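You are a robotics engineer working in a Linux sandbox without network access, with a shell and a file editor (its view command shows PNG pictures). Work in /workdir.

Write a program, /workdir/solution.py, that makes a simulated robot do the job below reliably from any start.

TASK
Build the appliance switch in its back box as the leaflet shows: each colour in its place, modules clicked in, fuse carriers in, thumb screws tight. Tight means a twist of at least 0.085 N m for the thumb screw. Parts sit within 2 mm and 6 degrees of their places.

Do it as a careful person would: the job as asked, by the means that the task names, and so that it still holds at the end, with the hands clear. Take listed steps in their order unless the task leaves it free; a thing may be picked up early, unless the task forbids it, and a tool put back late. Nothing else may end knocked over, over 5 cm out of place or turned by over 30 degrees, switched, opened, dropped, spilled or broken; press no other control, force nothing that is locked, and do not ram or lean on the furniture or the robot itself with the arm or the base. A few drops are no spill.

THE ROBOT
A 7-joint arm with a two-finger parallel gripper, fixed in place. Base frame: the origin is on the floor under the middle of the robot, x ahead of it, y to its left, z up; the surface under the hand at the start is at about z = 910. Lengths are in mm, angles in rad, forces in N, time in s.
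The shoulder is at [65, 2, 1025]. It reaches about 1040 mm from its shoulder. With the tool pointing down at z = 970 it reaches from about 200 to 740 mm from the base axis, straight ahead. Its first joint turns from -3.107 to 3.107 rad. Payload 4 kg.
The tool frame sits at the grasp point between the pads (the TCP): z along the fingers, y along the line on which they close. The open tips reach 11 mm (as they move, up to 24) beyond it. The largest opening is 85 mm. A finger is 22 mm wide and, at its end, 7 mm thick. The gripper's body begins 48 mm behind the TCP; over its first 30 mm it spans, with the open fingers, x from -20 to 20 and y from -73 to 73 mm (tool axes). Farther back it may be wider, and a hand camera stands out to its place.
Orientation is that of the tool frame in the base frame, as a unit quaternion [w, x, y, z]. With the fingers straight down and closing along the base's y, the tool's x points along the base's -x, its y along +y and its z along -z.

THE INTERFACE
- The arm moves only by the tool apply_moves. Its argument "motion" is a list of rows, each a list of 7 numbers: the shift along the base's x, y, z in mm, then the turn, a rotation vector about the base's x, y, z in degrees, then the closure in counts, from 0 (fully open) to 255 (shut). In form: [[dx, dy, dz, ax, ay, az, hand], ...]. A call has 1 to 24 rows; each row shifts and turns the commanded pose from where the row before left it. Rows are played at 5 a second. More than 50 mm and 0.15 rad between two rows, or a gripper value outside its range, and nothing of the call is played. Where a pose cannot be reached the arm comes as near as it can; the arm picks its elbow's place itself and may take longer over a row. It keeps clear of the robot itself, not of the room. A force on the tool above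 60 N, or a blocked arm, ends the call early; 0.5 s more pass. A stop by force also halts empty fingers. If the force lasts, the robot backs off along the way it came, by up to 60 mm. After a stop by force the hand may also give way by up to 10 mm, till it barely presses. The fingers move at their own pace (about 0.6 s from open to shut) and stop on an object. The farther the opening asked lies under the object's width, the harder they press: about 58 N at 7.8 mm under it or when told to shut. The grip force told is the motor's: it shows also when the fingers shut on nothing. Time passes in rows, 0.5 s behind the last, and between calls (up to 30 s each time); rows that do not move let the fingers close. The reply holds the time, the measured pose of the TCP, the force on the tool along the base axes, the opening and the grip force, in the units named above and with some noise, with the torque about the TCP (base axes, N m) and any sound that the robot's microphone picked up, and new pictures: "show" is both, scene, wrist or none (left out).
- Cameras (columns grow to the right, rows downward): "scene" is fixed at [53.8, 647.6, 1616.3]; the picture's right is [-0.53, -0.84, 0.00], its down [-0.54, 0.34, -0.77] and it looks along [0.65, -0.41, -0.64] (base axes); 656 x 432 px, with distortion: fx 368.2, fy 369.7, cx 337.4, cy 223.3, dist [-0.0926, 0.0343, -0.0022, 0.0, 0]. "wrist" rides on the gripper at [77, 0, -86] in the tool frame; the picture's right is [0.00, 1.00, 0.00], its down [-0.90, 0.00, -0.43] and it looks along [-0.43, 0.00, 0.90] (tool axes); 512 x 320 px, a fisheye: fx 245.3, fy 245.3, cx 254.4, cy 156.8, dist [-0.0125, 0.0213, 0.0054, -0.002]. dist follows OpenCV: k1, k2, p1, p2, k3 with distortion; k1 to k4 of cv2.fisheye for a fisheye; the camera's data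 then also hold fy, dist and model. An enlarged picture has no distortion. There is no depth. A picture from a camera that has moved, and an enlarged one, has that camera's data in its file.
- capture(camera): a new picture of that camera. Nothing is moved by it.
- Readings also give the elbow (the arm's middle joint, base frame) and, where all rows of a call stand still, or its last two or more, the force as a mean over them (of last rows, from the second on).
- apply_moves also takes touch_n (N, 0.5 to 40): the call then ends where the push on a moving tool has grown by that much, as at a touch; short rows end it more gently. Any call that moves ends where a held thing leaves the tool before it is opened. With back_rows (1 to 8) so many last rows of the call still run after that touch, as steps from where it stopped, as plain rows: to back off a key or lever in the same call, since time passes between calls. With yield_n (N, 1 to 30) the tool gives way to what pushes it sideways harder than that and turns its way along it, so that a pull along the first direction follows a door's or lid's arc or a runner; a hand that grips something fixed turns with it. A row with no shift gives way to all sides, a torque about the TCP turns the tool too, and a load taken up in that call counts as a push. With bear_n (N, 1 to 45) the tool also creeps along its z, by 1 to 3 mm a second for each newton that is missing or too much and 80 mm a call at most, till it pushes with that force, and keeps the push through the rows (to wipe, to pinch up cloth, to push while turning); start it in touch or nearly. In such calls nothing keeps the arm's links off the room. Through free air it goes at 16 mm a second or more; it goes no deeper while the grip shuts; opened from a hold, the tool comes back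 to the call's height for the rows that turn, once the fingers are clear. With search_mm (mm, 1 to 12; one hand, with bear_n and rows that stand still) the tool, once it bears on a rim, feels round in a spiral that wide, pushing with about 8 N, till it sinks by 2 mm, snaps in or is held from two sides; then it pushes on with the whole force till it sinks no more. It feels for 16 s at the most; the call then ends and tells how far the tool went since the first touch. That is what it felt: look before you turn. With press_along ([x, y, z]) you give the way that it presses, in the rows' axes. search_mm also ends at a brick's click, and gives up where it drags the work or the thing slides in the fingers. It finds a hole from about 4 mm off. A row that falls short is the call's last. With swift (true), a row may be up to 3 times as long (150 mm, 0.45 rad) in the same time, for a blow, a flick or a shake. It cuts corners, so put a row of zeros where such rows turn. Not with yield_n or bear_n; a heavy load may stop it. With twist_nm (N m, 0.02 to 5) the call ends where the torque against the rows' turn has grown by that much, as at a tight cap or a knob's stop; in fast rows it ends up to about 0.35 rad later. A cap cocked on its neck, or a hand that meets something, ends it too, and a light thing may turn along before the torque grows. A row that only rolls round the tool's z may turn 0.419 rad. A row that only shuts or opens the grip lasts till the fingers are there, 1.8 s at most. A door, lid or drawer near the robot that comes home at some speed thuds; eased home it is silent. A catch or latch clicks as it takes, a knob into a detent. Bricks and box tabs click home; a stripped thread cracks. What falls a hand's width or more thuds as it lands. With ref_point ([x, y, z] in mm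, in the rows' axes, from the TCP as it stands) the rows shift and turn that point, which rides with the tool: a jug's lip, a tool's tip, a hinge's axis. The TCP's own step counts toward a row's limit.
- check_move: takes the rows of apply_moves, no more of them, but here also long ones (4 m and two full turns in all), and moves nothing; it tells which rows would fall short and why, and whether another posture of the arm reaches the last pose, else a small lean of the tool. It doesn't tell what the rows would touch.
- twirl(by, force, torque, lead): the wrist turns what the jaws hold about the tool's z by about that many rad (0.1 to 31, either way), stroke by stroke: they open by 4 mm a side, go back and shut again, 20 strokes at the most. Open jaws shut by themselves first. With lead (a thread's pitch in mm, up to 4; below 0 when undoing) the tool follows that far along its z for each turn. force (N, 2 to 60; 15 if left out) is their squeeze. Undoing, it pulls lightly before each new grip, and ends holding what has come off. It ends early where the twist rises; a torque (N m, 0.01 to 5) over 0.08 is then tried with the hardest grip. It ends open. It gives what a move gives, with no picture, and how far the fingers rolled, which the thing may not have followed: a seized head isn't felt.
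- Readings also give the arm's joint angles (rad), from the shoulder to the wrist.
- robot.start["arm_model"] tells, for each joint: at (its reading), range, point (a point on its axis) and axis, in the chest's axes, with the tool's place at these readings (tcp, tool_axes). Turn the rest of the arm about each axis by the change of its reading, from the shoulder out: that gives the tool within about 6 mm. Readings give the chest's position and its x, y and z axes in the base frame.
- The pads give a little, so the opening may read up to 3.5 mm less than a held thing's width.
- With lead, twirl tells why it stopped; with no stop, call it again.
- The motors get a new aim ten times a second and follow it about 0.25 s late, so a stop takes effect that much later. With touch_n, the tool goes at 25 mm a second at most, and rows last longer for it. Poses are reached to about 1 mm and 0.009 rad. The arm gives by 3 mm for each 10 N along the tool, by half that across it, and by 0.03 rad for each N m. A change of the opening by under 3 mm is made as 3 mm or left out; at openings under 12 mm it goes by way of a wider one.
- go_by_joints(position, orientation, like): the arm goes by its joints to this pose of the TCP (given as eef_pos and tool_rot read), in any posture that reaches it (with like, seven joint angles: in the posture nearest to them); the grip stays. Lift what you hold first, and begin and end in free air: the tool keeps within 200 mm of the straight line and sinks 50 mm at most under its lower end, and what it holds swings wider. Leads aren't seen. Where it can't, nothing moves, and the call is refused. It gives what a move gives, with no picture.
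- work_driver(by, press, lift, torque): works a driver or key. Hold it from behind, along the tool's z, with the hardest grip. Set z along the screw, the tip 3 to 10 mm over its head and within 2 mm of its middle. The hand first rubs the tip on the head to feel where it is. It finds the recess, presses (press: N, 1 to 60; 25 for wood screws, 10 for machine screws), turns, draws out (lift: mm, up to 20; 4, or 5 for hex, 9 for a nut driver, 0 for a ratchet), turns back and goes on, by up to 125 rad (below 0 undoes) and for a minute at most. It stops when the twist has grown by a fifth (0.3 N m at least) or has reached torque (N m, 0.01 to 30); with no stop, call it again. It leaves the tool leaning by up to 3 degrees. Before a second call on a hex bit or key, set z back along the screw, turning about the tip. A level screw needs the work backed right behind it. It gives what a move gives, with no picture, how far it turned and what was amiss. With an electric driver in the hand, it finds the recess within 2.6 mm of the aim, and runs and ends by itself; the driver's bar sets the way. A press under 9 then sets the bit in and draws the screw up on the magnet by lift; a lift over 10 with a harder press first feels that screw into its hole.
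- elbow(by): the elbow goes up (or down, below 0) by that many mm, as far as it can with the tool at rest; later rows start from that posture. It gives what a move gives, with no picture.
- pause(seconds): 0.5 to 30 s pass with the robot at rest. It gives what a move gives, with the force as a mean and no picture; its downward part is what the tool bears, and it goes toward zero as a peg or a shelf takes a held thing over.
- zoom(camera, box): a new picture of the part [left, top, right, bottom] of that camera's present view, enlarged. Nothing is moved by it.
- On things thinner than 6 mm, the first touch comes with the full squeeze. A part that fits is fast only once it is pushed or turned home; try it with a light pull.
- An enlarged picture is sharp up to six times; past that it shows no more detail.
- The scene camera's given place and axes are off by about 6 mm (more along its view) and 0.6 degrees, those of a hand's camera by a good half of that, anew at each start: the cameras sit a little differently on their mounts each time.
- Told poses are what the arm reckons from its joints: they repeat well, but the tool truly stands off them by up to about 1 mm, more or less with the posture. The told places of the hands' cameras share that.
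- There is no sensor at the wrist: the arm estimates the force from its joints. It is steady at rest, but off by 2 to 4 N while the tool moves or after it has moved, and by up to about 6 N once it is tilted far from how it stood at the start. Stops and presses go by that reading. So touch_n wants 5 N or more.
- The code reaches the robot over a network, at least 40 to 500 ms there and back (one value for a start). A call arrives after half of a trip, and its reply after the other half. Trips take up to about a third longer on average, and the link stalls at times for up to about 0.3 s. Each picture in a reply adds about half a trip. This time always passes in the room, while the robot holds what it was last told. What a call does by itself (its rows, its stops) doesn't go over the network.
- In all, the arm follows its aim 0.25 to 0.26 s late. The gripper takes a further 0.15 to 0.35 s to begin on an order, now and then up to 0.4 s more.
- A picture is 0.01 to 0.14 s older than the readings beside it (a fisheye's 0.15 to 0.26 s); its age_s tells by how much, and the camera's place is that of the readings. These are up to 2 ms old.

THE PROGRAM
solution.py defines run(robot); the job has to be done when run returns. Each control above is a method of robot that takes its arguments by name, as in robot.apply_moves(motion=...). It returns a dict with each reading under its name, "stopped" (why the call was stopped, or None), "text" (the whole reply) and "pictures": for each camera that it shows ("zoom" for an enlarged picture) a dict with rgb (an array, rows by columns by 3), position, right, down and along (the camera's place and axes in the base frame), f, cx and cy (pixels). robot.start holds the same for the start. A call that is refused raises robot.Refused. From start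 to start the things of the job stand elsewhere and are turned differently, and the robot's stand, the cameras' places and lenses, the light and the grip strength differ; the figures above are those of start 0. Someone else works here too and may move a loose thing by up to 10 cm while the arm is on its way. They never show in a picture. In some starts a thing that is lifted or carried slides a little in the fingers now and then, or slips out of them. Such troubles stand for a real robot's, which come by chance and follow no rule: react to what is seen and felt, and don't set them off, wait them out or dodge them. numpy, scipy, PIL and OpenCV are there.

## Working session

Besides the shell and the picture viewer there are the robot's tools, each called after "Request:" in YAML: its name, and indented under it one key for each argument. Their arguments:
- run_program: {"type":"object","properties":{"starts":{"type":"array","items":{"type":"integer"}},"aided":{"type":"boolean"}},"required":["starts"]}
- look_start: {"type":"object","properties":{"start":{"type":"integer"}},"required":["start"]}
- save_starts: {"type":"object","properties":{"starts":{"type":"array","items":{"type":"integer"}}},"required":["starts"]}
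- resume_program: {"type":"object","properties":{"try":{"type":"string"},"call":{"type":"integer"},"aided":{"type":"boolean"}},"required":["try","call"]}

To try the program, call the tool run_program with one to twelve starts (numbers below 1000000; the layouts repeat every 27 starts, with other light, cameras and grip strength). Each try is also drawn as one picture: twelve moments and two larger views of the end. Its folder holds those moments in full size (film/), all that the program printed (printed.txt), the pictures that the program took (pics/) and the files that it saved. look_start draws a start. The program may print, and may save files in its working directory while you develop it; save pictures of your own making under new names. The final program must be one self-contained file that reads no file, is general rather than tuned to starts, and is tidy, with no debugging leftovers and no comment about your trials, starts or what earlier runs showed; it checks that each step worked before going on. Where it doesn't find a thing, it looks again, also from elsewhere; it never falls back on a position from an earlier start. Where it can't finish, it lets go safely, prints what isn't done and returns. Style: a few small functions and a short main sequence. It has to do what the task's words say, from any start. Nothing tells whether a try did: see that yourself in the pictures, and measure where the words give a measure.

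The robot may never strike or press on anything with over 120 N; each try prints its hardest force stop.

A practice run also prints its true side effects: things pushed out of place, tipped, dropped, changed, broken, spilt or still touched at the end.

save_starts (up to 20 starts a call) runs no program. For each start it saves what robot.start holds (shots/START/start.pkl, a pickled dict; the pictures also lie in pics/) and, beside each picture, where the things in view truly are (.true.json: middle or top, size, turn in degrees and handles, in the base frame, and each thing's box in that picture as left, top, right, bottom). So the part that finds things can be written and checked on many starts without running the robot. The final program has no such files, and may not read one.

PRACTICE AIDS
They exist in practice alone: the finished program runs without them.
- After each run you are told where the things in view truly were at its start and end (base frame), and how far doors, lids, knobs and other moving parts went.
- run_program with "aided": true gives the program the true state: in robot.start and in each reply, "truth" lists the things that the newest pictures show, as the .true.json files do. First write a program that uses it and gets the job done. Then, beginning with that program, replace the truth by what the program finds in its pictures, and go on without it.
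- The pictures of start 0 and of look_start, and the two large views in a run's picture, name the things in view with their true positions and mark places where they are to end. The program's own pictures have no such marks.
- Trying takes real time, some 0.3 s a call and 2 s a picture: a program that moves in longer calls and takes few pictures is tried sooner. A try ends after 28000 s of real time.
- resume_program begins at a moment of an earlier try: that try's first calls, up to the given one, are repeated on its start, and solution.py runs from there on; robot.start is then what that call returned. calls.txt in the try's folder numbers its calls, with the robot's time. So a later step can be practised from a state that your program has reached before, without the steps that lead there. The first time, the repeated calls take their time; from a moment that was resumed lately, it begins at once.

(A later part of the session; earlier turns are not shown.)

```bash
cd /workdir && cat src/g_*.py src/h_*.py
```

```text
# ---------------------------------------------------------------- finding things

def label_match(view, T, word):
    """How well a rocker at this pose shows the word, read along its y."""
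    face = view.sample(view.rgb, carry(T, np.mgrid[-5:5:40j, -11:11:88j, 17.5:18].T[0].swapaxes(0, 1)))
    ink = norm(face - np.median(face, (0, 1)), axis=2)
    text = cv2.putText(np.zeros((60, 260), np.float32), word, (5, 45), cv2.FONT_HERSHEY_SIMPLEX, 1.5, 1, 6)
    crops = []
    for image in (ink, text):
        x, y, width, height = cv2.boundingRect(np.uint8(image >= image.max() / 2))
        crops.append(cv2.resize(image[y:y + height, x:x + width], (48, 10), interpolation=cv2.INTER_AREA).ravel())
    return np.corrcoef(crops)[0, 1]


def identify_module(view, part, covers):
    """Sets a module's kind by the colour of its rocker, and turns its pose so that the label reads right."""
    eye = carry(inv(part.T), view.eye)
    points = np.stack(np.meshgrid(np.linspace(-7, 7, 8), np.linspace(-11, 11, 8), (15, 16, 17)), -1).reshape(1, -1, 3)
    seen = (SWITCH.cast(eye, points[0] - eye)[0] == ANY) & view.sees(carry(part.T, points[0]), covers)
    if seen.sum() > 10:
        shares = view.sample(view.paints, carry(part.T, points))[0, seen].mean(0)
        paint = max(SWITCHES, key=lambda paint: shares[paint])
        part.kind = SWITCHES[paint] if shares[paint] > 0.12 else FUSES
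        part.share = round(float(shares[paint]), 2), int(seen.sum())  # dev
        if part.kind is not FUSES and seen.all() and unit(eye)[2] > 0.7 and norm(eye) < 240:
            matches = [label_match(view, part.T @ turn(Z, angle), LABELS[paint]) for angle in (0, 180)]
            part.share += tuple(np.round(matches, 2).tolist())  # dev
            if matches[1] > max(matches[0] + 0.15, 0.4):
                part.T = part.T @ turn(Z, 180)


def identify_carrier(view, part, covers):
    """Turns a fuse carrier's pose so that its brass contacts are where they show. Tells whether they do."""
    side = np.sign(carry(inv(part.T), view.eye)[0])
    spots = np.array([[(6 * side, y, z) for y in (-9, -8, -7, 7, 8, 9) for z in (1.5, 2.5, 3.5)]])
    poses = [part.T @ shift(12 * Z) @ turn(X, angle) @ shift(-12 * Z) for angle in range(0, 360, 90)]
    points = np.vstack([carry(T, spots) for T in poses])
    red, green, blue = cv2.split(view.sample(view.rgb, points))
    brass = ((green - blue) / (red - blue + 0.01)).mean(1)
    part.share = brass.round(2).tolist(), round(float(abs(unit(view.eye - part.middle) @ part.T[:3, 0])), 2)  # dev
    facing = abs(unit(view.eye - part.middle) @ part.T[:3, 0]) > 0.35 and view.sees(points, covers).all()
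    clear = facing and np.diff(np.sort(brass))[-1] > 0.08
    if clear:
        part.T = poses[brass.argmax()]
    return clear


def identify(view, part, covers):
    if part.kind.host is FRAME:
        identify_module(view, part, covers)
    if part.kind is CARRIERS:
        part.sure = part.sure or identify_carrier(view, part, covers)
    else:
        part.sure = part.sure or part.kind is not MODULES and (part.kind.host is FRAME or norm(view.eye - part.middle) < 240)


def locate(view, part, covers, poses=None):
    """Moves a known part to where the picture shows it, or a new one near one of the poses. Tells whether it is there."""
    shape = part.kind.shape
    T, match = search(view, shape, poses or [part.T], 0.8 * shape.radius if poses else 6, covers)[0]
    part.match, part.support = match, 0  # dev
    if poses and match < 0.25:
        return False
    sigma = 1.5, 1.5, 0.3, 0.5, 0.5, 2 if shape.radius > 50 else 5
    T, support = likeliest(refine([view], shape, start, sigma, covers) for start in ([T] if poses else [part.T, T]))
    part.support = support  # dev
    if support < (0.55 if match < 0.25 else 0.35):
        return False
    part.T = T
    identify(view, part, covers)
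    return True


SIGNS = ((PLATES, (LIGHT,), 60, 0.6), (CARRIERS, (ORANGE,), 5, 0.45), (MODULES, (DARK, LIGHT), 12, 0.8),
         (FRAMES, (DARK,), 18, 0.3), (SCREWS, (METAL,), 5, 0.45))


def on_top(cell, points):
    """Which points are over the part of the work top where things may lie."""
    return (abs(carry(inv(cell.bench), points)[..., :2] - (-25, 110)) < (415, 245)).all(-1)


def discover(cell, view, kind, paints, size, least):
    """Adds the parts of a kind that show in the picture, where its paints are not those of a known thing."""
    shape, level = kind.shape, cell.bench[2, 3]
    grid = view.ground(view.onto(view.eye + view.T[:3, 2], level), 130, 2)[0]
    free = view.sees(grid) & on_top(cell, grid)
    frames = [part for part in cell.loose if kind is SCREWS and part.kind is FRAMES]
    for frame in frames:
        view.fade(frame.cuboids)
    signs, untried = view.paints[..., paints].max(2), np.ones(free.shape)
    for _ in range(12):
        covers = cell.things(*frames)
        heat = view.sample(signs * (1 - view.mask(grown(covers, 3))), grid)[..., 0] * free
        heat = (blur(heat, size / 3) - (kind is SCREWS) * blur(view.sample(signs, grid)[..., 0], 8) / 2) * untried
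        if heat.max() < least:
            break
        seed = grid[np.unravel_index(heat.argmax(), heat.shape)]
        untried *= norm(grid - seed, axis=2) > shape.radius
        poses = [laid(shape, pose(cell.bench[:3, :3]) @ turn(Z, angle - 90) @ rest, view.onto(seed, level + 8) - 8 * Z)
                 for rest, period in kind.rests for angle in range(0, period, 6 if shape.radius > 50 else 15)]
        part = Part(kind, poses[0])
        with suppress(Trouble):
            if locate(view, part, covers, poses) and in_sight(view, part, NOTHING):
                cell.parts.append(part)
                log('  new', show(cell, part))  # dev


def in_sight(view, part, covers):
    return view.sees(carry(part.T, part.kind.shape.corners), covers).mean() > 0.8


def observe(cell, view, target=None):
    """Brings what is known of the loose parts up to date with the picture."""
    for part in cell.loose:
        covers = grown(cell.things(part, *(p for p in cell.loose if part.kind is SCREWS and p.kind is FRAMES)), -0.3)
        if part is target or in_sight(view, part, covers):
            with suppress(Trouble):
                if not locate(view, part, covers):
                    cell.parts.remove(part)
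                log('  seen' if part in cell.parts else '  gone', show(cell, part))  # dev
    for sign in SIGNS:
        if sum(p.kind is sign[0] and p.seated for p in cell.parts) < max(1, sum(kind is sign[0] for kind, _ in STEPS)):
            discover(cell, view, *sign)


def missing(cell):
    """The signs of the shapes of which fewer parts are known than the job needs."""
    def count(kinds, like):
        return sum(kind is like or kind.host is like.host is FRAME for kind in kinds)

    return [sign for sign in SIGNS if count((p.kind for p in cell.parts), sign[0]) < count((k for k, _ in STEPS), sign[0])]


def check_doubts(cell):
    """Looks closely, from several sides, at the parts that are not yet sure."""
    for lean in ((30, 0, 0), (15, 30, 0), (15, -30, 0), (60, 0, 0)):
        for part in cell.loose:
            if part in cell.parts and not part.sure:
                with suppress(Trouble):
                    observe(cell, cell.look(part.middle, 190, part.kind.shape.radius + 40, lean), part)


def survey(cell, lean=(45, 0, 0), thorough=False):
    """Looks over the work top, nearest places first, until no part is missing. Gives the views."""
    points = [(x, y, 10) for x in (-350, -185, -20, 145, 310) for y in (-30, 175)] + [(270, 290, 10)]
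    points, point, views = list(carry(cell.bench, points)), cell.arm.T[:3, 3], []
    while points and (thorough or missing(cell)):
        point = points.pop(norm(np.array(points) - point, axis=1).argmin())
        with suppress(Trouble):
            views.append(cell.look(point, 330, 190, lean))
            observe(cell, views[-1])
        if not thorough and not missing(cell):
            check_doubts(cell)
    check_doubts(cell)
    return views


def overview(cell):
    """The view of the whole box, always from the same place."""
    cell.arm.asked = 85
    return cell.look(carry(cell.bench, 50 * Z), 270, 140, (0, 0, 0))


# ---------------------------------------------------------------- finding what has fallen onto other things

def strongest(cell, view, sign, news):
    """How strongly the paints of a kind show in the new pixels of a picture, and the point where they do."""
    heat = blur(news * view.paints[..., sign[1]].max(2), min(sign[2], 12) / 1.5 * view.f / 300)
    pixel = np.unravel_index(heat.argmax(), heat.shape)[::-1]
    points = view.eye + np.arange(100, 700)[:, None] * unit(view.T[:3, :3] @ np.r_[pixel - view.centre, view.f])
    return heat.max(), points[hidden(cell.obstacles(), view.eye, points).argmax() - 10]


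def lying_poses(cell, view, kind, seed):
    """Poses at any tilt that the picture suggests near the seed, each at the depths where it touches something."""
    shape, random, obstacles = kind.shape, np.random.default_rng(0), cell.obstacles()
    poses = [shift(seed) @ turn(random.normal(size=3), random.uniform(0, 900 / shape.radius)) @ turn(
        Z, random.uniform(0, 360)) @ rest @ shift(-shape.middle) for rest, _ in kind.rests * (1200 // len(kind.rests))]
    for T, _ in search(view, shape, poses, 0.7 * shape.radius, NOTHING)[:12]:
        ray = unit(carry(T, shape.middle) - view.eye)
        for depth in range(-32, 41, 4):
            if -3.5 < gap(shift(depth * ray) @ T @ shape.cuboids, obstacles, 3) < 1.5:
                yield shift(depth * ray) @ T


def rummage(cell, view, sign, news):
    """Looks for a part that lies anyhow, on or against other things, where a picture shows something new."""
    kind, (heat, seed) = sign[0], strongest(cell, view, sign, news)
    log('rummage', kind.name, heat, carry(inv(cell.bench), seed))  # dev
    if heat < 0.25:
        return
    views = [view] + [cell.look(seed, 200, kind.shape.radius + 35, (15, side, 0)) for side in (30, -30)]
    view.paints *= 0.4 + 0.6 * news[..., None]
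    covers, fits, tilt = grown(cell.things(), -1), [], 150 / kind.shape.radius
    for T in lying_poses(cell, view, kind, seed):
        with suppress(Trouble):
            fits.append(refine(views, kind.shape, T, (2, 2, 2, tilt, tilt, tilt), covers))
    fits = [refine(views, kind.shape, T, (1, 1, 1, tilt, tilt, tilt), covers) for T, _ in sorted(fits, key=lambda fit: -fit[1])[:4]]
    T, support = max(fits, key=lambda fit: fit[1], default=(None, 0))
    log('rummaged', [round(float(fit[1]), 2) for fit in fits])  # dev
    if support > 0.45:
        cell.parts.append(Part(kind, T))
        for side_view in views[1:]:
            identify(side_view, cell.parts[-1], covers)
        log('  fallen', show(cell, cell.parts[-1]))  # dev


def search_box(cell):
    """Looks for missing parts where the box and its board look different than after the last step."""
    board = cell.bench @ FIXTURES[:1] @ shift(Z) @ np.diag([1.05, 1.05, 2, 1])
    for sign in missing(cell):
        view = overview(cell)
        changes = view.changes(cell.before, carry(cell.bench, [(x, y, 55) for x in (-90, 90) for y in (-90, 90)]))
        known = view.mask(grown(np.vstack([NOTHING, *(part.cuboids for part in cell.loose)]), 3))
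        rummage(cell, view, sign, changes * view.mask(board) * (1 - known))


def search_clutter(cell, views):
    """Looks for missing parts where the pictures show paints that the known things there do not have."""
    for sign in missing(cell):
        alike = [p.cuboids for p in cell.parts if sign[0] is SCREWS or sign[1][0] in p.kind.shape.paints or p.kind is BOXES]
        known = grown(np.vstack([cell.bench @ FIXTURES[3:], [cell.bench @ cell.leaflet], *alike]), 3)
        top = cell.bench[None] @ cuboid((-430, 385), (-130, 350), (0, 1))
        options = [(view, view.mask(top) * (1 - view.mask(known))) for view in views]
        view, news = max(options, key=lambda option: strongest(cell, option[0], sign, option[1])[0])
        rummage(cell, view, sign, news)


# ---------------------------------------------------------------- finding the bench

def calibrate(cell):
    """Finds how the camera sits on the hand and where the box stands, from views all round it."""
    views, fits, corners = [], [], np.array([[x, y, 45] for x in (-65, 65) for y in (-65, 65)])
    for lean in ((30, 0, 0), (0, 0, 120), (0, 0, 0), (0, 0, -120), (45, 0, -60)):
        views.append(cell.look(carry(cell.bench, 45 * Z), 210, 110, lean))
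        T, support = refine(views[-1:], BOX, fits[0] if fits else cell.bench,
                            (3, 3, 3, 0.3, 0.3, 0.7) if fits else (8, 8, 5, 0.3, 0.3, 1.5))
        log('calib', untwist(inv(cell.bench) @ T), support)  # dev
        if support < 0.4:
            raise Trouble("the back box was not found")
        fits.append(T)
    sigma = np.array([3, 3, 6, 0.4, 0.4, 0.4, 20, 20, 1, 0.01, 0.01, 5])

    def misses(x):
        return np.hstack([x / sigma, *(2 * (
            view.project(carry(view.T @ inv(twist(x[:6])) @ inv(view.T) @ cell.bench @ twist(x[6:]), corners))
            - view.project(carry(T, corners))).ravel() for view, T in zip(views, fits))])

    x = least_squares(misses, 0 * sigma, loss="soft_l1").x
    log('mount', x, abs(misses(x)[12:]).reshape(len(views), -1).max(1) / 2)  # dev
    cell.arm.camera, cell.bench = cell.arm.camera @ twist(x[:6]), cell.bench @ twist(x[6:])


def place_leaflet(cell):
    """Narrows the room that is kept free for the leaflet to where it stands."""
    poses = [cell.bench @ shift(x, 238, 0) @ turn(Z, angle) @ LEAFLET_LEAN for x in range(-260, 141, 50) for angle in range(-9, 10, 3)]
    for x in (0, -120, 100):
        with suppress(Trouble):
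            view = cell.look(carry(cell.bench, (x, 230, 20)), 420, 1000, (45, 0, 0))
            T, support = refine([view], LEAFLET, search(view, LEAFLET_FOOT, poses, 30, NOTHING, 4)[0][0], (4, 4, 0.2, 0.5, 0.5, 1.5))
            log('leaflet', untwist(inv(cell.bench) @ T @ inv(LEAFLET_LEAN)), support)  # dev
            if support > 0.6:
                cell.leaflet = inv(cell.bench) @ T @ cuboid((-222, 222), (-6, 40), (0, 312))
                return


def find_bench(cell):
    """Looks ahead and to the sides until it finds the box and the face plate on its stand."""
    arm = cell.arm
    arm.unwind()
    for pan in (0, -40, 40, -20, 20, -65, 65):
        with suppress(Trouble):
            ahead = SHOULDER * (1, 1, 0) + carry(turn(Z, pan), 430 * X) + TOP_HEIGHT * Z
            arm.move(glide(arm.aim, home(ahead)) + [home(ahead)] * 2)
            arm.straighten()
            view = arm.view(carry(arm.T @ arm.camera, 400 * Z), 1000)
            cell.bench = search(view, BENCH, [laid(BENCH, turn(Z, pan + angle), ahead) for angle in range(-135, -44, 3)], 330, NOTHING, 3)[0][0]
            support = refine([view], BOX, cell.bench, (6, 6, 3, 0.3, 0.3, 1.5))[1]
            log('lookout', pan, untwist(cell.bench), support)  # dev
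            if support > 0.4:
                cell.parts = [Part(BOXES, cell.bench, True)]
                calibrate(cell)
                cell.parts = [Part(BOXES, cell.bench, True), Part(PLATES, cell.bench @ PLATE_STAND, sure=True)]
                return
    raise Trouble("the back box was not found")
# ---------------------------------------------------------------- planning

def resting_places(cell, part):
    """Poses for the part at a few places of the work top that have room and are in easy reach."""
    things, shape, places = cell.things(part), part.kind.shape, []
    points = carry(cell.bench, [(x, y, 0) for x in range(-380, 341, 20) for y in range(-80, 201, 20)])
    merits = np.array([gap(shift(point)[None] @ cuboid((-1, 1), (-1, 1), (0, 40)), things, min(shape.radius + 35, 70))
                       - max(abs(norm((point - SHOULDER)[:2]) - 450), 70) / 4 - norm(point - part.middle) / 40
                       for point in points])
    turns = [turn(Z, angle) @ rest for rest, _ in part.kind.rests[:part.kind.steady] for angle in range(0, 360, 30)]
    while len(places) < 5 * len(turns) and merits.max() > -40:
        spot = points[merits.argmax()]
        merits[norm(points - spot, axis=1) < 55] = -np.inf
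        places += [T for T in (laid(shape, R, spot) for R in turns) if gap(T @ shape.cuboids, things) > 12]
    return places


def rides(screw, frame):
    """Whether the one is a screw that lies across the other, a grid frame."""
    return screw.kind is SCREWS and frame.kind is FRAMES and gap(raised(screw.cuboids, -7), frame.cuboids) < -1.5


def beneath(cell, part):
    return [frame for frame in cell.loose if rides(part, frame)]


def clearance(cell, part, tool, width):
    """How much room the hand has around the part, just clear of it, and on its way in."""
    tips, obstacles = tool @ fingers(width, width + 5), cell.obstacles(part, *beneath(cell, part))
    if lowest(tips) < cell.bench[2, 3] + 0.3:
        return 0
    return min(gap(tips, obstacles[1:]), *(gap(body(T, NOTHING), obstacles) - 2 for T in (tool, backed(tool, HOVER))))


def way_out(cell, part, tool):
    """Rows that take the gripped part up, sliding it out first where something overhangs it; or None."""
    things, cuboids = cell.things(part, *beneath(cell, part)), grown(part.cuboids, -1.5)
    for length, angle in [(0, 0), *product((20, 40, 60), range(0, 360, 45))]:
        aside = length * turn(Z, angle)[:3, 0]
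        moves = [shift(2 * Z + aside * k / 4) for k in range(1, 5)] + [shift(z * Z + aside) for z in (8, 14, 20, 30, 45)]
        if all(gap(M @ cuboids, things) > min(length / 5, 0 if M[2, 3] < 10 else 4) for M in moves) and all(
                leeway(M @ tool) > 0 for M in moves):
            return [M @ tool for M in moves[0 if length else 4:]]


def effort(tools):
    """The cost of tool poses by their tilt and their reach."""
    spare = np.minimum.reduce([leeway(T) for T in (tools, backed(tools, HOVER), raised(tools, 45))])
    return np.where((spare > 0.02) & (tools[..., 2, 2] < -0.3), 2 + tools[..., 2, 2] + 3 * (0.25 - spare).clip(0), np.inf)


def skewed(cell, part):
    """Grasps that are a little askew to the part, for where the arm cannot meet it squarely."""
    found = []
    for grasp, angle in product(part.kind.grasps, (-13, 13)):
        tool, tip = part.T @ grasp.T, tip_reach(grasp.width) - 5
        for axis in (tool[2, :3], X):
            T = backed(backed(tool, -tip) @ turn(axis, angle), tip)
            lift = max(0, cell.bench[2, 3] + 0.5 - lowest(T @ fingers(grasp.width + 2, grasp.width + 7)))
            if lift < 3:
                found.append(Grasp(inv(part.T) @ raised(T, lift), grasp.width + 2, grasp.cost + 2))
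    return found


def equal_poses(part):
    """The poses that describe a part equally well: a screw is round, and its grasps take its y to point up."""
    if part.kind is not SCREWS:
        return [part.T]
    level = heading(part.T[2, 1::-1] * (1, -1))
    return [part.T @ turn(Z, level + spin) for spin in range(0, 360 if abs(part.T[2, 2]) > 0.8 else 1, 40)]


def plan(cell, part, seat=None):
    """The first hop of a part toward its seat, or else to any free place; or None."""
    kind, places = part.kind, resting_places(cell, part)
    seats = [] if seat is None else [raised(seat @ turn(Z, angle), kind.proud + 1) for angle in range(0, 360, kind.period)]
    for askew, T in product((False, True), equal_poses(part)):
        part.T = T
        hop = first_hop(cell, part, seats, places, kind.finals + kind.grasps + (skewed(cell, part) if askew else []))
        if hop:
            return hop


def first_hop(cell, part, seats, places, choices):
    """Finds the cheapest way through a graph whose nodes are poses and grasps. Gives its first grasp,
    the pose to put the part in, and whether that is the last."""
    poses = np.array([part.T, *seats, *places])
    costs = effort(poses[:, None] @ np.array([grasp.T for grasp in choices])) + [grasp.cost for grasp in choices]
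    costs[1:len(seats) + 1, len(part.kind.finals):] = np.inf
    if beneath(cell, part):  # the frame is in the way of all but the shank
        costs[0, [grasp.width > 6 for grasp in choices]] = np.inf
    unchecked, n = np.ones(costs.shape, bool), len(poses)
    while n > 1:
        rows, columns = np.nonzero(np.isfinite(costs))
        graph = csr_matrix((costs[rows, columns], (rows, columns + n)), (n + len(choices),) * 2)
        totals, before = csgraph.dijkstra(graph, False, 0, True)
        path = [1 + totals[1:len(seats) + 1 if seats else n].argmin()]
        if np.isinf(totals[path[0]]):
            break
        while path[0]:
            path.insert(0, before[path[0]])
        edges = [(min(pair), max(pair) - n) for pair in zip(path, path[1:])]
        if not any(unchecked[edge] for edge in edges):
            log('plan', part.kind.name, [(int(p), int(g), round(float(costs[p, g]), 1)) for p, g in edges], (~unchecked).sum())  # dev
            return choices[path[1] - n], poses[path[2]], len(path) == 3
        for p, g in filter(unchecked.__getitem__, edges):
            room = clearance(cell, part, poses[p] @ choices[g].T, choices[g].width)
            costs[p, g], unchecked[p, g] = costs[p, g] + 5 / room if room > 0.7 else np.inf, False
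```

```bash
cd /workdir && cat src/i_*.py src/j_*.py src/z_dev.py build.py
```

```text
# ---------------------------------------------------------------- handling

def opening_for(cell, part, tool, width):
    """An opening that clears the part, as widely as the things around allow."""
    return width + np.clip(2 * clearance(cell, part, tool, width), 5, 13)


def approach(cell, part, grasp):
    """Hovers at the grasp and looks. Tells whether the part is still as it was taken to be."""
    arm, before, kind = cell.arm, part.T, part.kind
    arm.asked = grasp.width + 13
    cell.travel(backed(part.T @ grasp.T, HOVER))
    observe(cell, arm.view(part.middle, kind.shape.radius + 35), part)
    if part not in cell.parts or part.kind is not kind:
        raise Trouble(f"the {kind.name} is not where it was")
    moved, turned = apart(before, part.T)
    return moved < 6 and turned < 12 and clearance(cell, part, part.T @ grasp.T, grasp.width) > 0.3


def take(cell, part, grasp):
    """Grips the part from the hover pose, and lifts it."""
    arm, tool = cell.arm, part.T @ grasp.T
    rows = way_out(cell, part, tool)
    if not rows:
        raise Trouble(f"something lies over the {part.kind.name}")
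    arm.asked = opening_for(cell, part, tool, grasp.width)
    arm.slide(backed(tool, HOVER - 20), 10)
    left = arm.feel(tool, 7)
    log('take', part.kind.name, grasp.width, 'left', left, untwist(inv(tool) @ arm.T))  # dev
    if left < (9 if part.kind is SCREWS else 3):
        arm.grip(grasp.width - 9)
    if abs(arm.opening - grasp.width) > 3.5 or arm.asked > grasp.width:
        retreat(arm, grasp.width + 9)
        raise Trouble(f"the {part.kind.name} could not be gripped")
    part.T = shift((inv(arm.T) @ tool)[:3, 3] * (1, 0, 1)) @ inv(grasp.T)
    cell.held, cell.grasp = part, grasp
    cell.parts.remove(part)
    arm.move(rows)
    check_grip(cell)


def check_grip(cell):
    if cell.held and cell.arm.opening < max(cell.grasp.width - 4.5, 1.5):
        name, cell.held = cell.held.kind.name, None
        raise Trouble(f"the {name} slipped out of the fingers")


def retreat(arm, opening):
    arm.grip(opening)
    arm.slide(backed(arm.aim, HOVER))


def release(cell, T):
    """Lets go of the held part, which comes to lie at T, and backs off."""
    part, cell.held = cell.held, None
    part.T = T
    cell.parts.append(part)
    retreat(cell.arm, opening_for(cell, part, cell.arm.T, cell.grasp.width))


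def put_down(cell, T):
    arm, tool = cell.arm, T @ inv(cell.held.T)
    cell.travel(raised(tool, 30))
    left = arm.feel(raised(tool, -4))
    if left > 8:
        left = arm.feel(raised(tool, -4), 9)
    log('put down', cell.held.kind.name, left - 4, untwist(inv(cell.bench) @ T))  # dev
    check_grip(cell)
    release(cell, T)


def lay_down(cell):
    places = np.array(resting_places(cell, cell.held))
    tools = places @ inv(cell.held.T)
    for k in effort(tools).argsort():
        if clearance(cell, cell.held, tools[k], cell.grasp.width) > 2 and np.isfinite(effort(tools[k])):
            return put_down(cell, places[k])
    raise Trouble("there is no place to lay it down")


def line_up(cell, seat):
    """Holds the part over its seat, and fits it and its host to one picture. Gives the seat as it shows there."""
    arm, part, shape = cell.arm, cell.held, cell.held.kind.shape
    host = min((p for p in cell.parts if p.seated and p.kind.shape is part.kind.host),
               key=lambda p: norm(p.middle - seat[:3, 3]))
    cell.travel(raised(seat, part.kind.entry + 20) @ inv(part.T))
    check_grip(cell)
    held = arm.T @ part.T
    view = arm.view((carry(held, shape.middle) + raised(seat, part.kind.entry)[:3, 3]) / 2, shape.radius + 25)
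    T, support = likeliest(
        refine([view], shape, backed(arm.T, -slid) @ part.T, (size, 0.2, size, 0.3, 1.5 * size, 0.3), axes=arm.T)
        for slid, size in ((0, 1), (4, 1.5), (0, 3), (9, 2)))
    log('in hand', carry(inv(arm.T) @ T, shape.middle) - carry(part.T, shape.middle), untwist(inv(arm.T) @ T @ inv(part.T))[3:], support)  # dev
    if support < 0.45:
        raise Trouble(f"the {part.kind.name} has turned in the fingers")
    part.T, covers = inv(arm.T) @ T, np.vstack([cell.things(host)[len(FIXTURES):], T @ shape.cuboids])
    T, support = refine([view], host.kind.shape, host.T, (0.8, 0.8, 0.4, 0.1, 0.1, 0.4), grown(covers, -0.3), cell.bench)
    log('host', untwist(inv(seat) @ T @ inv(host.T) @ seat), support)  # dev
    return T @ inv(host.T) @ seat if support > 0.3 else seat


def push_in(cell, tool):
    """Lowers the held part until the tool is at this pose, feeling for the hole. Tells whether it got there."""
    arm, kind, snapped = cell.arm, cell.held.kind, False

    def height():
        check_grip(cell)
        return arm.T[2, 3] - tool[2, 3]

    arm.slide(raised(tool, kind.entry + 12))
    arm.feel(raised(tool, -2))
    log('touch', height(), untwist(inv(tool) @ arm.T))  # dev
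    if height() < kind.proud + 1 and not kind.push:
        return True
    if height() > 1.5:
        arm.bear(min(kind.push, 12) or 6, 5)
        log('bore', height())  # dev
    if height() > kind.entry - 2.5:
        arm.bear(10, 8, search_mm=4)
        log('searched', height(), untwist(inv(tool) @ arm.T))  # dev
    if kind.push and height() < kind.entry - 2.5:
        snapped = arm.bear(kind.push, 12)
        log('pushed', height(), untwist(inv(tool) @ arm.T), snapped)  # dev
    for radius in (1.5, 2.5):
        if kind is SCREWS and kind.proud + 1 < height() < kind.entry - 2.5:  # through the plate, but on the box's lug
            arm.wiggle(6, radius)
            log('wiggled', height(), untwist(inv(tool) @ arm.T))  # dev
    arm.bear(2, 5)
    return snapped or height() < kind.proud + 1.6


def insert(cell, seat):
    """Puts the held part into its seat, brings it to the middle of its play and lets go."""
    arm, part = cell.arm, cell.held
    for _ in range(3):
        if push_in(cell, line_up(cell, seat) @ inv(part.T)):
            for _ in range(2 * (part.kind.host is FRAME)):
                log('off middle', carry(inv(seat), (arm.T @ part.T)[:3, 3]))  # dev
                arm.slide(shift((seat - arm.T @ part.T)[:3, 3] * (0.7, 0.7, 0)) @ arm.aim)
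            log('off middle', carry(inv(seat), (arm.T @ part.T)[:3, 3]))  # dev
            part.seated = True
            return release(cell, seat)
        arm.slide(raised(arm.aim, 25), 10)
    raise Trouble(f"the {part.kind.name} does not go in")


def blocker(cell, part):
    """The nearest loose part that can be moved away from this one."""
    others = sorted(cell.loose, key=lambda other: gap(part.cuboids, other.cuboids, 90))
    for other in others:
        if other is not part and other.kind is not PLATES and gap(part.cuboids, other.cuboids, 90) < 90 and plan(cell, other):
            return other
    raise Trouble(f"there is no way to take the {part.kind.name}")


def move_part(cell, part, seat=None):
    """Brings a part into its seat, or else to a free place, with as many new grips as that takes."""
    for _ in range(9):
        hop = plan(cell, part, seat)
        if not hop:
            move_part(cell, blocker(cell, part))
            continue
        grasp, T, last = hop
        if not approach(cell, part, grasp):
            continue
        riders = [p for p in cell.loose if rides(p, part)]
        if riders:
            move_part(cell, riders[0])
            continue
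        take(cell, part, grasp)
        if last and seat is not None:
            return insert(cell, raised(T, -part.kind.proud - 1))
        put_down(cell, T)
        if last:
            return
    raise Trouble(f"the {part.kind.name} does not stay as it is put")


# ---------------------------------------------------------------- securing

def from_above(point, width):
    """The upright tool pose with the finger tips at the point and the wrist nearest to the middle of its range."""
    tools = [shift(point) @ turn(Z, angle) @ grasps(0 * Z, Y, width)[0].T for angle in range(0, 360, 15)]
    return min(tools, key=lambda T: abs(joints_for(T)[6]))


def lose(cell, part, why):
    """Strikes off a part that is not as it should be, so that it is looked for anew."""
    cell.parts.remove(part)
    raise Trouble(f"the {part.kind.name} {why}")


def standing(cell, part, view):
    """How far a part that was put in stands above its seat, by a picture."""
    covers = grown(cell.things(part), -0.3)
    T, support = likeliest(refine([view], part.kind.shape, raised(part.T, z), (0.8, 0.8, 2, 1, 1, 0.6), covers) for z in (0, 5, 10, 15))
    log('stands', part.kind.name, untwist(inv(part.T) @ T), support)  # dev
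    if support < 0.45:
        lose(cell, part, "is not in its place")
    return T[2, 3] - part.T[2, 3]


def press_home(cell, part):
    """Presses on the middle of the part's top with the shut fingers, and feels whether it is home."""
    arm, force = cell.arm, part.kind.push or 15
    tool = from_above(carry(part.T, part.kind.shape.corners[:, 2].max() * Z), 0)
    tool = min((pose(part.T[:3, :3], tool[:3, 3]) @ turn(Z, angle) @ turn(X, 180) for angle in range(0, 360, 90)),
               key=lambda T: apart(T, tool)[1])
    arm.asked = 0
    cell.travel(raised(tool, 35))
    arm.feel(raised(tool, -4))
    for radius in (2, 3, 0):
        if arm.T[2, 3] > tool[2, 3] + 1:
            arm.bear(force, 10)
        proud = arm.T[2, 3] - tool[2, 3]
        log('pressed', proud)  # dev
        if proud < 1.8 or not radius:
            break
        arm.wiggle(5, radius)
    arm.slide(raised(arm.aim, HOVER))
    if not -3 < proud < 1.8:
        lose(cell, part, "is not home")


def tighten(cell, screw):
    """Turns a thumb screw that stands in its hole until it is tight at two tries in a row."""
    arm, tool, stops = cell.arm, from_above(carry(screw.T, 30 * Z), 14), 0
    arm.asked = 32
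    cell.travel(backed(tool, 30))
    if arm.feel(tool, 7) < 2:
        arm.grip(8)
    log('screw gripped', arm.opening, untwist(inv(tool) @ arm.T))  # dev
    if abs(arm.opening - 14) > 3:
        retreat(arm, 32)
        lose(cell, screw, "does not stand in its hole")
    arm.wiggle(4, 1)
    arm.bear(2, 3)
    log('screw wiggled', untwist(inv(tool) @ arm.T))  # dev
    for _ in range(7):
        stopped = arm.read(arm.robot.twirl(by=12.5, force=15, torque=0.13, lead=0.8))
        stops, arm.asked = stops + 1 if stopped and "twist" in stopped else 0, arm.opening
        log('twirled', stops, untwist(inv(tool) @ arm.T))  # dev
        if stops == 2:
            break
        if arm.T[2, 3] < tool[2, 3] - 3:
            arm.slide(raised(arm.aim, 3))
    arm.slide(raised(arm.aim, HOVER))
    arm.unwind()
    arm.straighten()
    if stops < 2:
        raise Trouble("the thumb screw does not get tight")


def secure(cell, part):
    """Sees to it that a part that was put in is home, and a screw tight."""
    if part.kind is SCREWS:
        tighten(cell, part)
    view = None if part.kind.proud else overview(cell)
    if not view or standing(cell, part, view) > 1.8:
        press_home(cell, part)
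        view = overview(cell)
    cell.before = view
# ---------------------------------------------------------------- the job

def get_clear(cell):
    """Lifts the hand, and lays down what it still holds."""
    cell.rise()
    with suppress(Trouble):
        check_grip(cell)
    if cell.held:
        lay_down(cell)
    cell.arm.straighten()


def recover(cell, attempt):
    """Gets the hand free, and looks for what is missing."""
    get_clear(cell)
    search_box(cell)
    cell.arm.asked = 85
    views = survey(cell, (45, 0, (-60, 0, 60)[attempt % 3]))
    if views:
        search_clutter(cell, views)


def choose(cell, kind, seat, attempt):
    """The part for a seat: the one that is in it already, else one of the nearest."""
    parts = [p for p in cell.parts if p.kind is kind] + [p for p in cell.loose if p.kind is MODULES and kind.host is FRAME]
    for part in parts:
        x, y, z, *tilt, spin = untwist(inv(seat) @ part.T @ shift(0, 0, 0))
        if part.kind is kind and np.hypot(x, y) < 3 and abs(z) < kind.entry - 1 and part.T[2, 2] > 0.97 and (
                abs((spin + kind.period / 2) % kind.period - kind.period / 2) < 10.1 or kind is not SWITCHES.get(None)):
            part.T, part.seated = seat, True
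            return part
    parts = sorted((part for part in parts if not part.seated), key=lambda part: (part.kind is not kind, norm((part.T - seat)[:3, 3])))
    if not parts:
        raise Trouble(f"no {kind.name} was found")
    return parts[attempt // 2 % len(parts)]


def fit_part(cell, kind, seat):
    """Does one step of the leaflet, and tries again where something goes wrong."""
    for attempt in range(ATTEMPTS):
        try:
            if attempt:
                recover(cell, attempt)
            part = choose(cell, kind, seat, attempt)
            if not part.seated:
                move_part(cell, part, seat)
            return secure(cell, part)
        except Exception as trouble:
            log('TROUBLE', trouble, '' if isinstance(trouble, Trouble) else __import__('traceback').format_exc())  # dev
            if attempt == ATTEMPTS - 1:
                raise Trouble(trouble) from trouble


def run(robot):
    cell, steps = Cell(robot), list(STEPS)
    try:
        find_bench(cell)
        place_leaflet(cell)
        survey(cell, thorough=True)
        cell.before = overview(cell)
        while steps:
            fit_part(cell, steps[0][0], cell.bench @ steps[0][1])
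            steps.pop(0)
    except Trouble as trouble:
        print(f"Stopped, as {trouble}. Not fitted:", ", ".join(kind.name for kind, _ in steps))
    with suppress(Trouble):
        get_clear(cell)
import pickle, time
np.set_printoptions(precision=2, suppress=True, linewidth=220)
LOG = open('log.txt', 'w')
class Spy:
    n = 0; t = 0; truth = []
    def __init__(self, robot):
        self.robot, self.start, self.Refused = robot, robot.start, robot.Refused
        self.file = open('calls.pkl', 'wb'); self.keep('start', {}, robot.start)
    def keep(self, name, kw, r):
        Spy.t = r.get('t', Spy.t); Spy.truth = r.get('truth') or Spy.truth
        r = dict(r); r['pictures'] = {k: {a: b for a, b in p.items() if a != 'rgb'} for k, p in r.get('pictures', {}).items()}
        pickle.dump((Spy.n, name, kw, r), self.file); self.file.flush()
    def __getattr__(self, name):
        def call(**kw):
            Spy.n += 1; Spy.last = name, {k: v for k, v in kw.items() if k not in ('motion', 'position', 'orientation', 'like')}, len(kw.get('motion', ''))
            dump()
            r = getattr(self.robot, name)(**kw); self.keep(name, kw, r); return r
        return call
def log(*a): print(f'[{Spy.n} {Spy.t:.0f}s]', *(round(float(x), 2) if isinstance(x, (float, np.floating)) else x for x in a), file=LOG, flush=True)
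def note(a):
    r = a.reply; known = ('t:','eef_pos','tool_rot','wrist_force','moment','opening','grip_force','joint','elbow','chest','mean force','stopped in','truth')
    log('   .', getattr(Spy, 'last', ''), r['eef_pos'], 'F', r['wrist_force'], 'op', r['opening'], 'q3', r['joint angles'][2], ' | '.join(l for l in r['text'].split('\n') if not l.startswith(known))[:200] if Spy.n else '')
_run = run
def run(robot):
    _run(Spy(robot)); log('end, cpu', time.process_time())
def show(cell, p):
    s = f"{p.kind.name} {carry(inv(cell.bench), p.middle).round(1)} up {p.T[2,:3].round(1)} m {getattr(p,'match',0):.2f} s {getattr(p,'support',0):.2f} {getattr(p,'share','')}"
    T = [t for t in Spy.truth if p.kind.name.split()[-1] in t['name']]
    if T:
        t = min(T, key=lambda t: norm(t['centre'] - p.middle)); s += f" | {t['name'][:6]} err {(p.middle - t['centre']).round(1)}"
    return s
STATES = open('states.pkl', 'wb')
def dump():
    c = globals().get('CELL'); f = lambda p: (p.kind.name, p.T, p.seated, p.sure)
    if c and Spy.last[0] == 'zoom':
        pickle.dump((Spy.n, dict(parts=[f(p) for p in c.parts], held=c.held and f(c.held), grasp=c.grasp and (c.grasp.T, c.grasp.width, c.grasp.cost), bench=c.bench, leaflet=c.leaflet,
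                    camera=c.arm.camera, gains=c.arm.gains, T=c.arm.T, opening=c.arm.opening, asked=c.arm.asked, lens={k: (v if k != 'rgb' else v[..., :1] * 0) for k, v in c.arm.lens.items()} if Spy.n < 12 else None)), STATES); STATES.flush()
import sys,glob
mode=sys.argv[1] if len(sys.argv)>1 else 'dev'
files=sorted(glob.glob('/workdir/src/[a-y]_*.py'))
s=''.join(open(f).read().rstrip()+'\n\n\n' for f in files)
if mode=='final': s='\n'.join(l for l in s.split('\n') if not l.endswith('# dev')).rstrip()+'\n'
else: s+=(open(sys.argv[2]).read() if len(sys.argv)>2 else '')+'\n'+open('/workdir/src/z_dev.py').read()
compile(s,'solution.py','exec'); open('/workdir/solution.py','w').write(s); print(mode,len(s.split('\n')),'lines')
```

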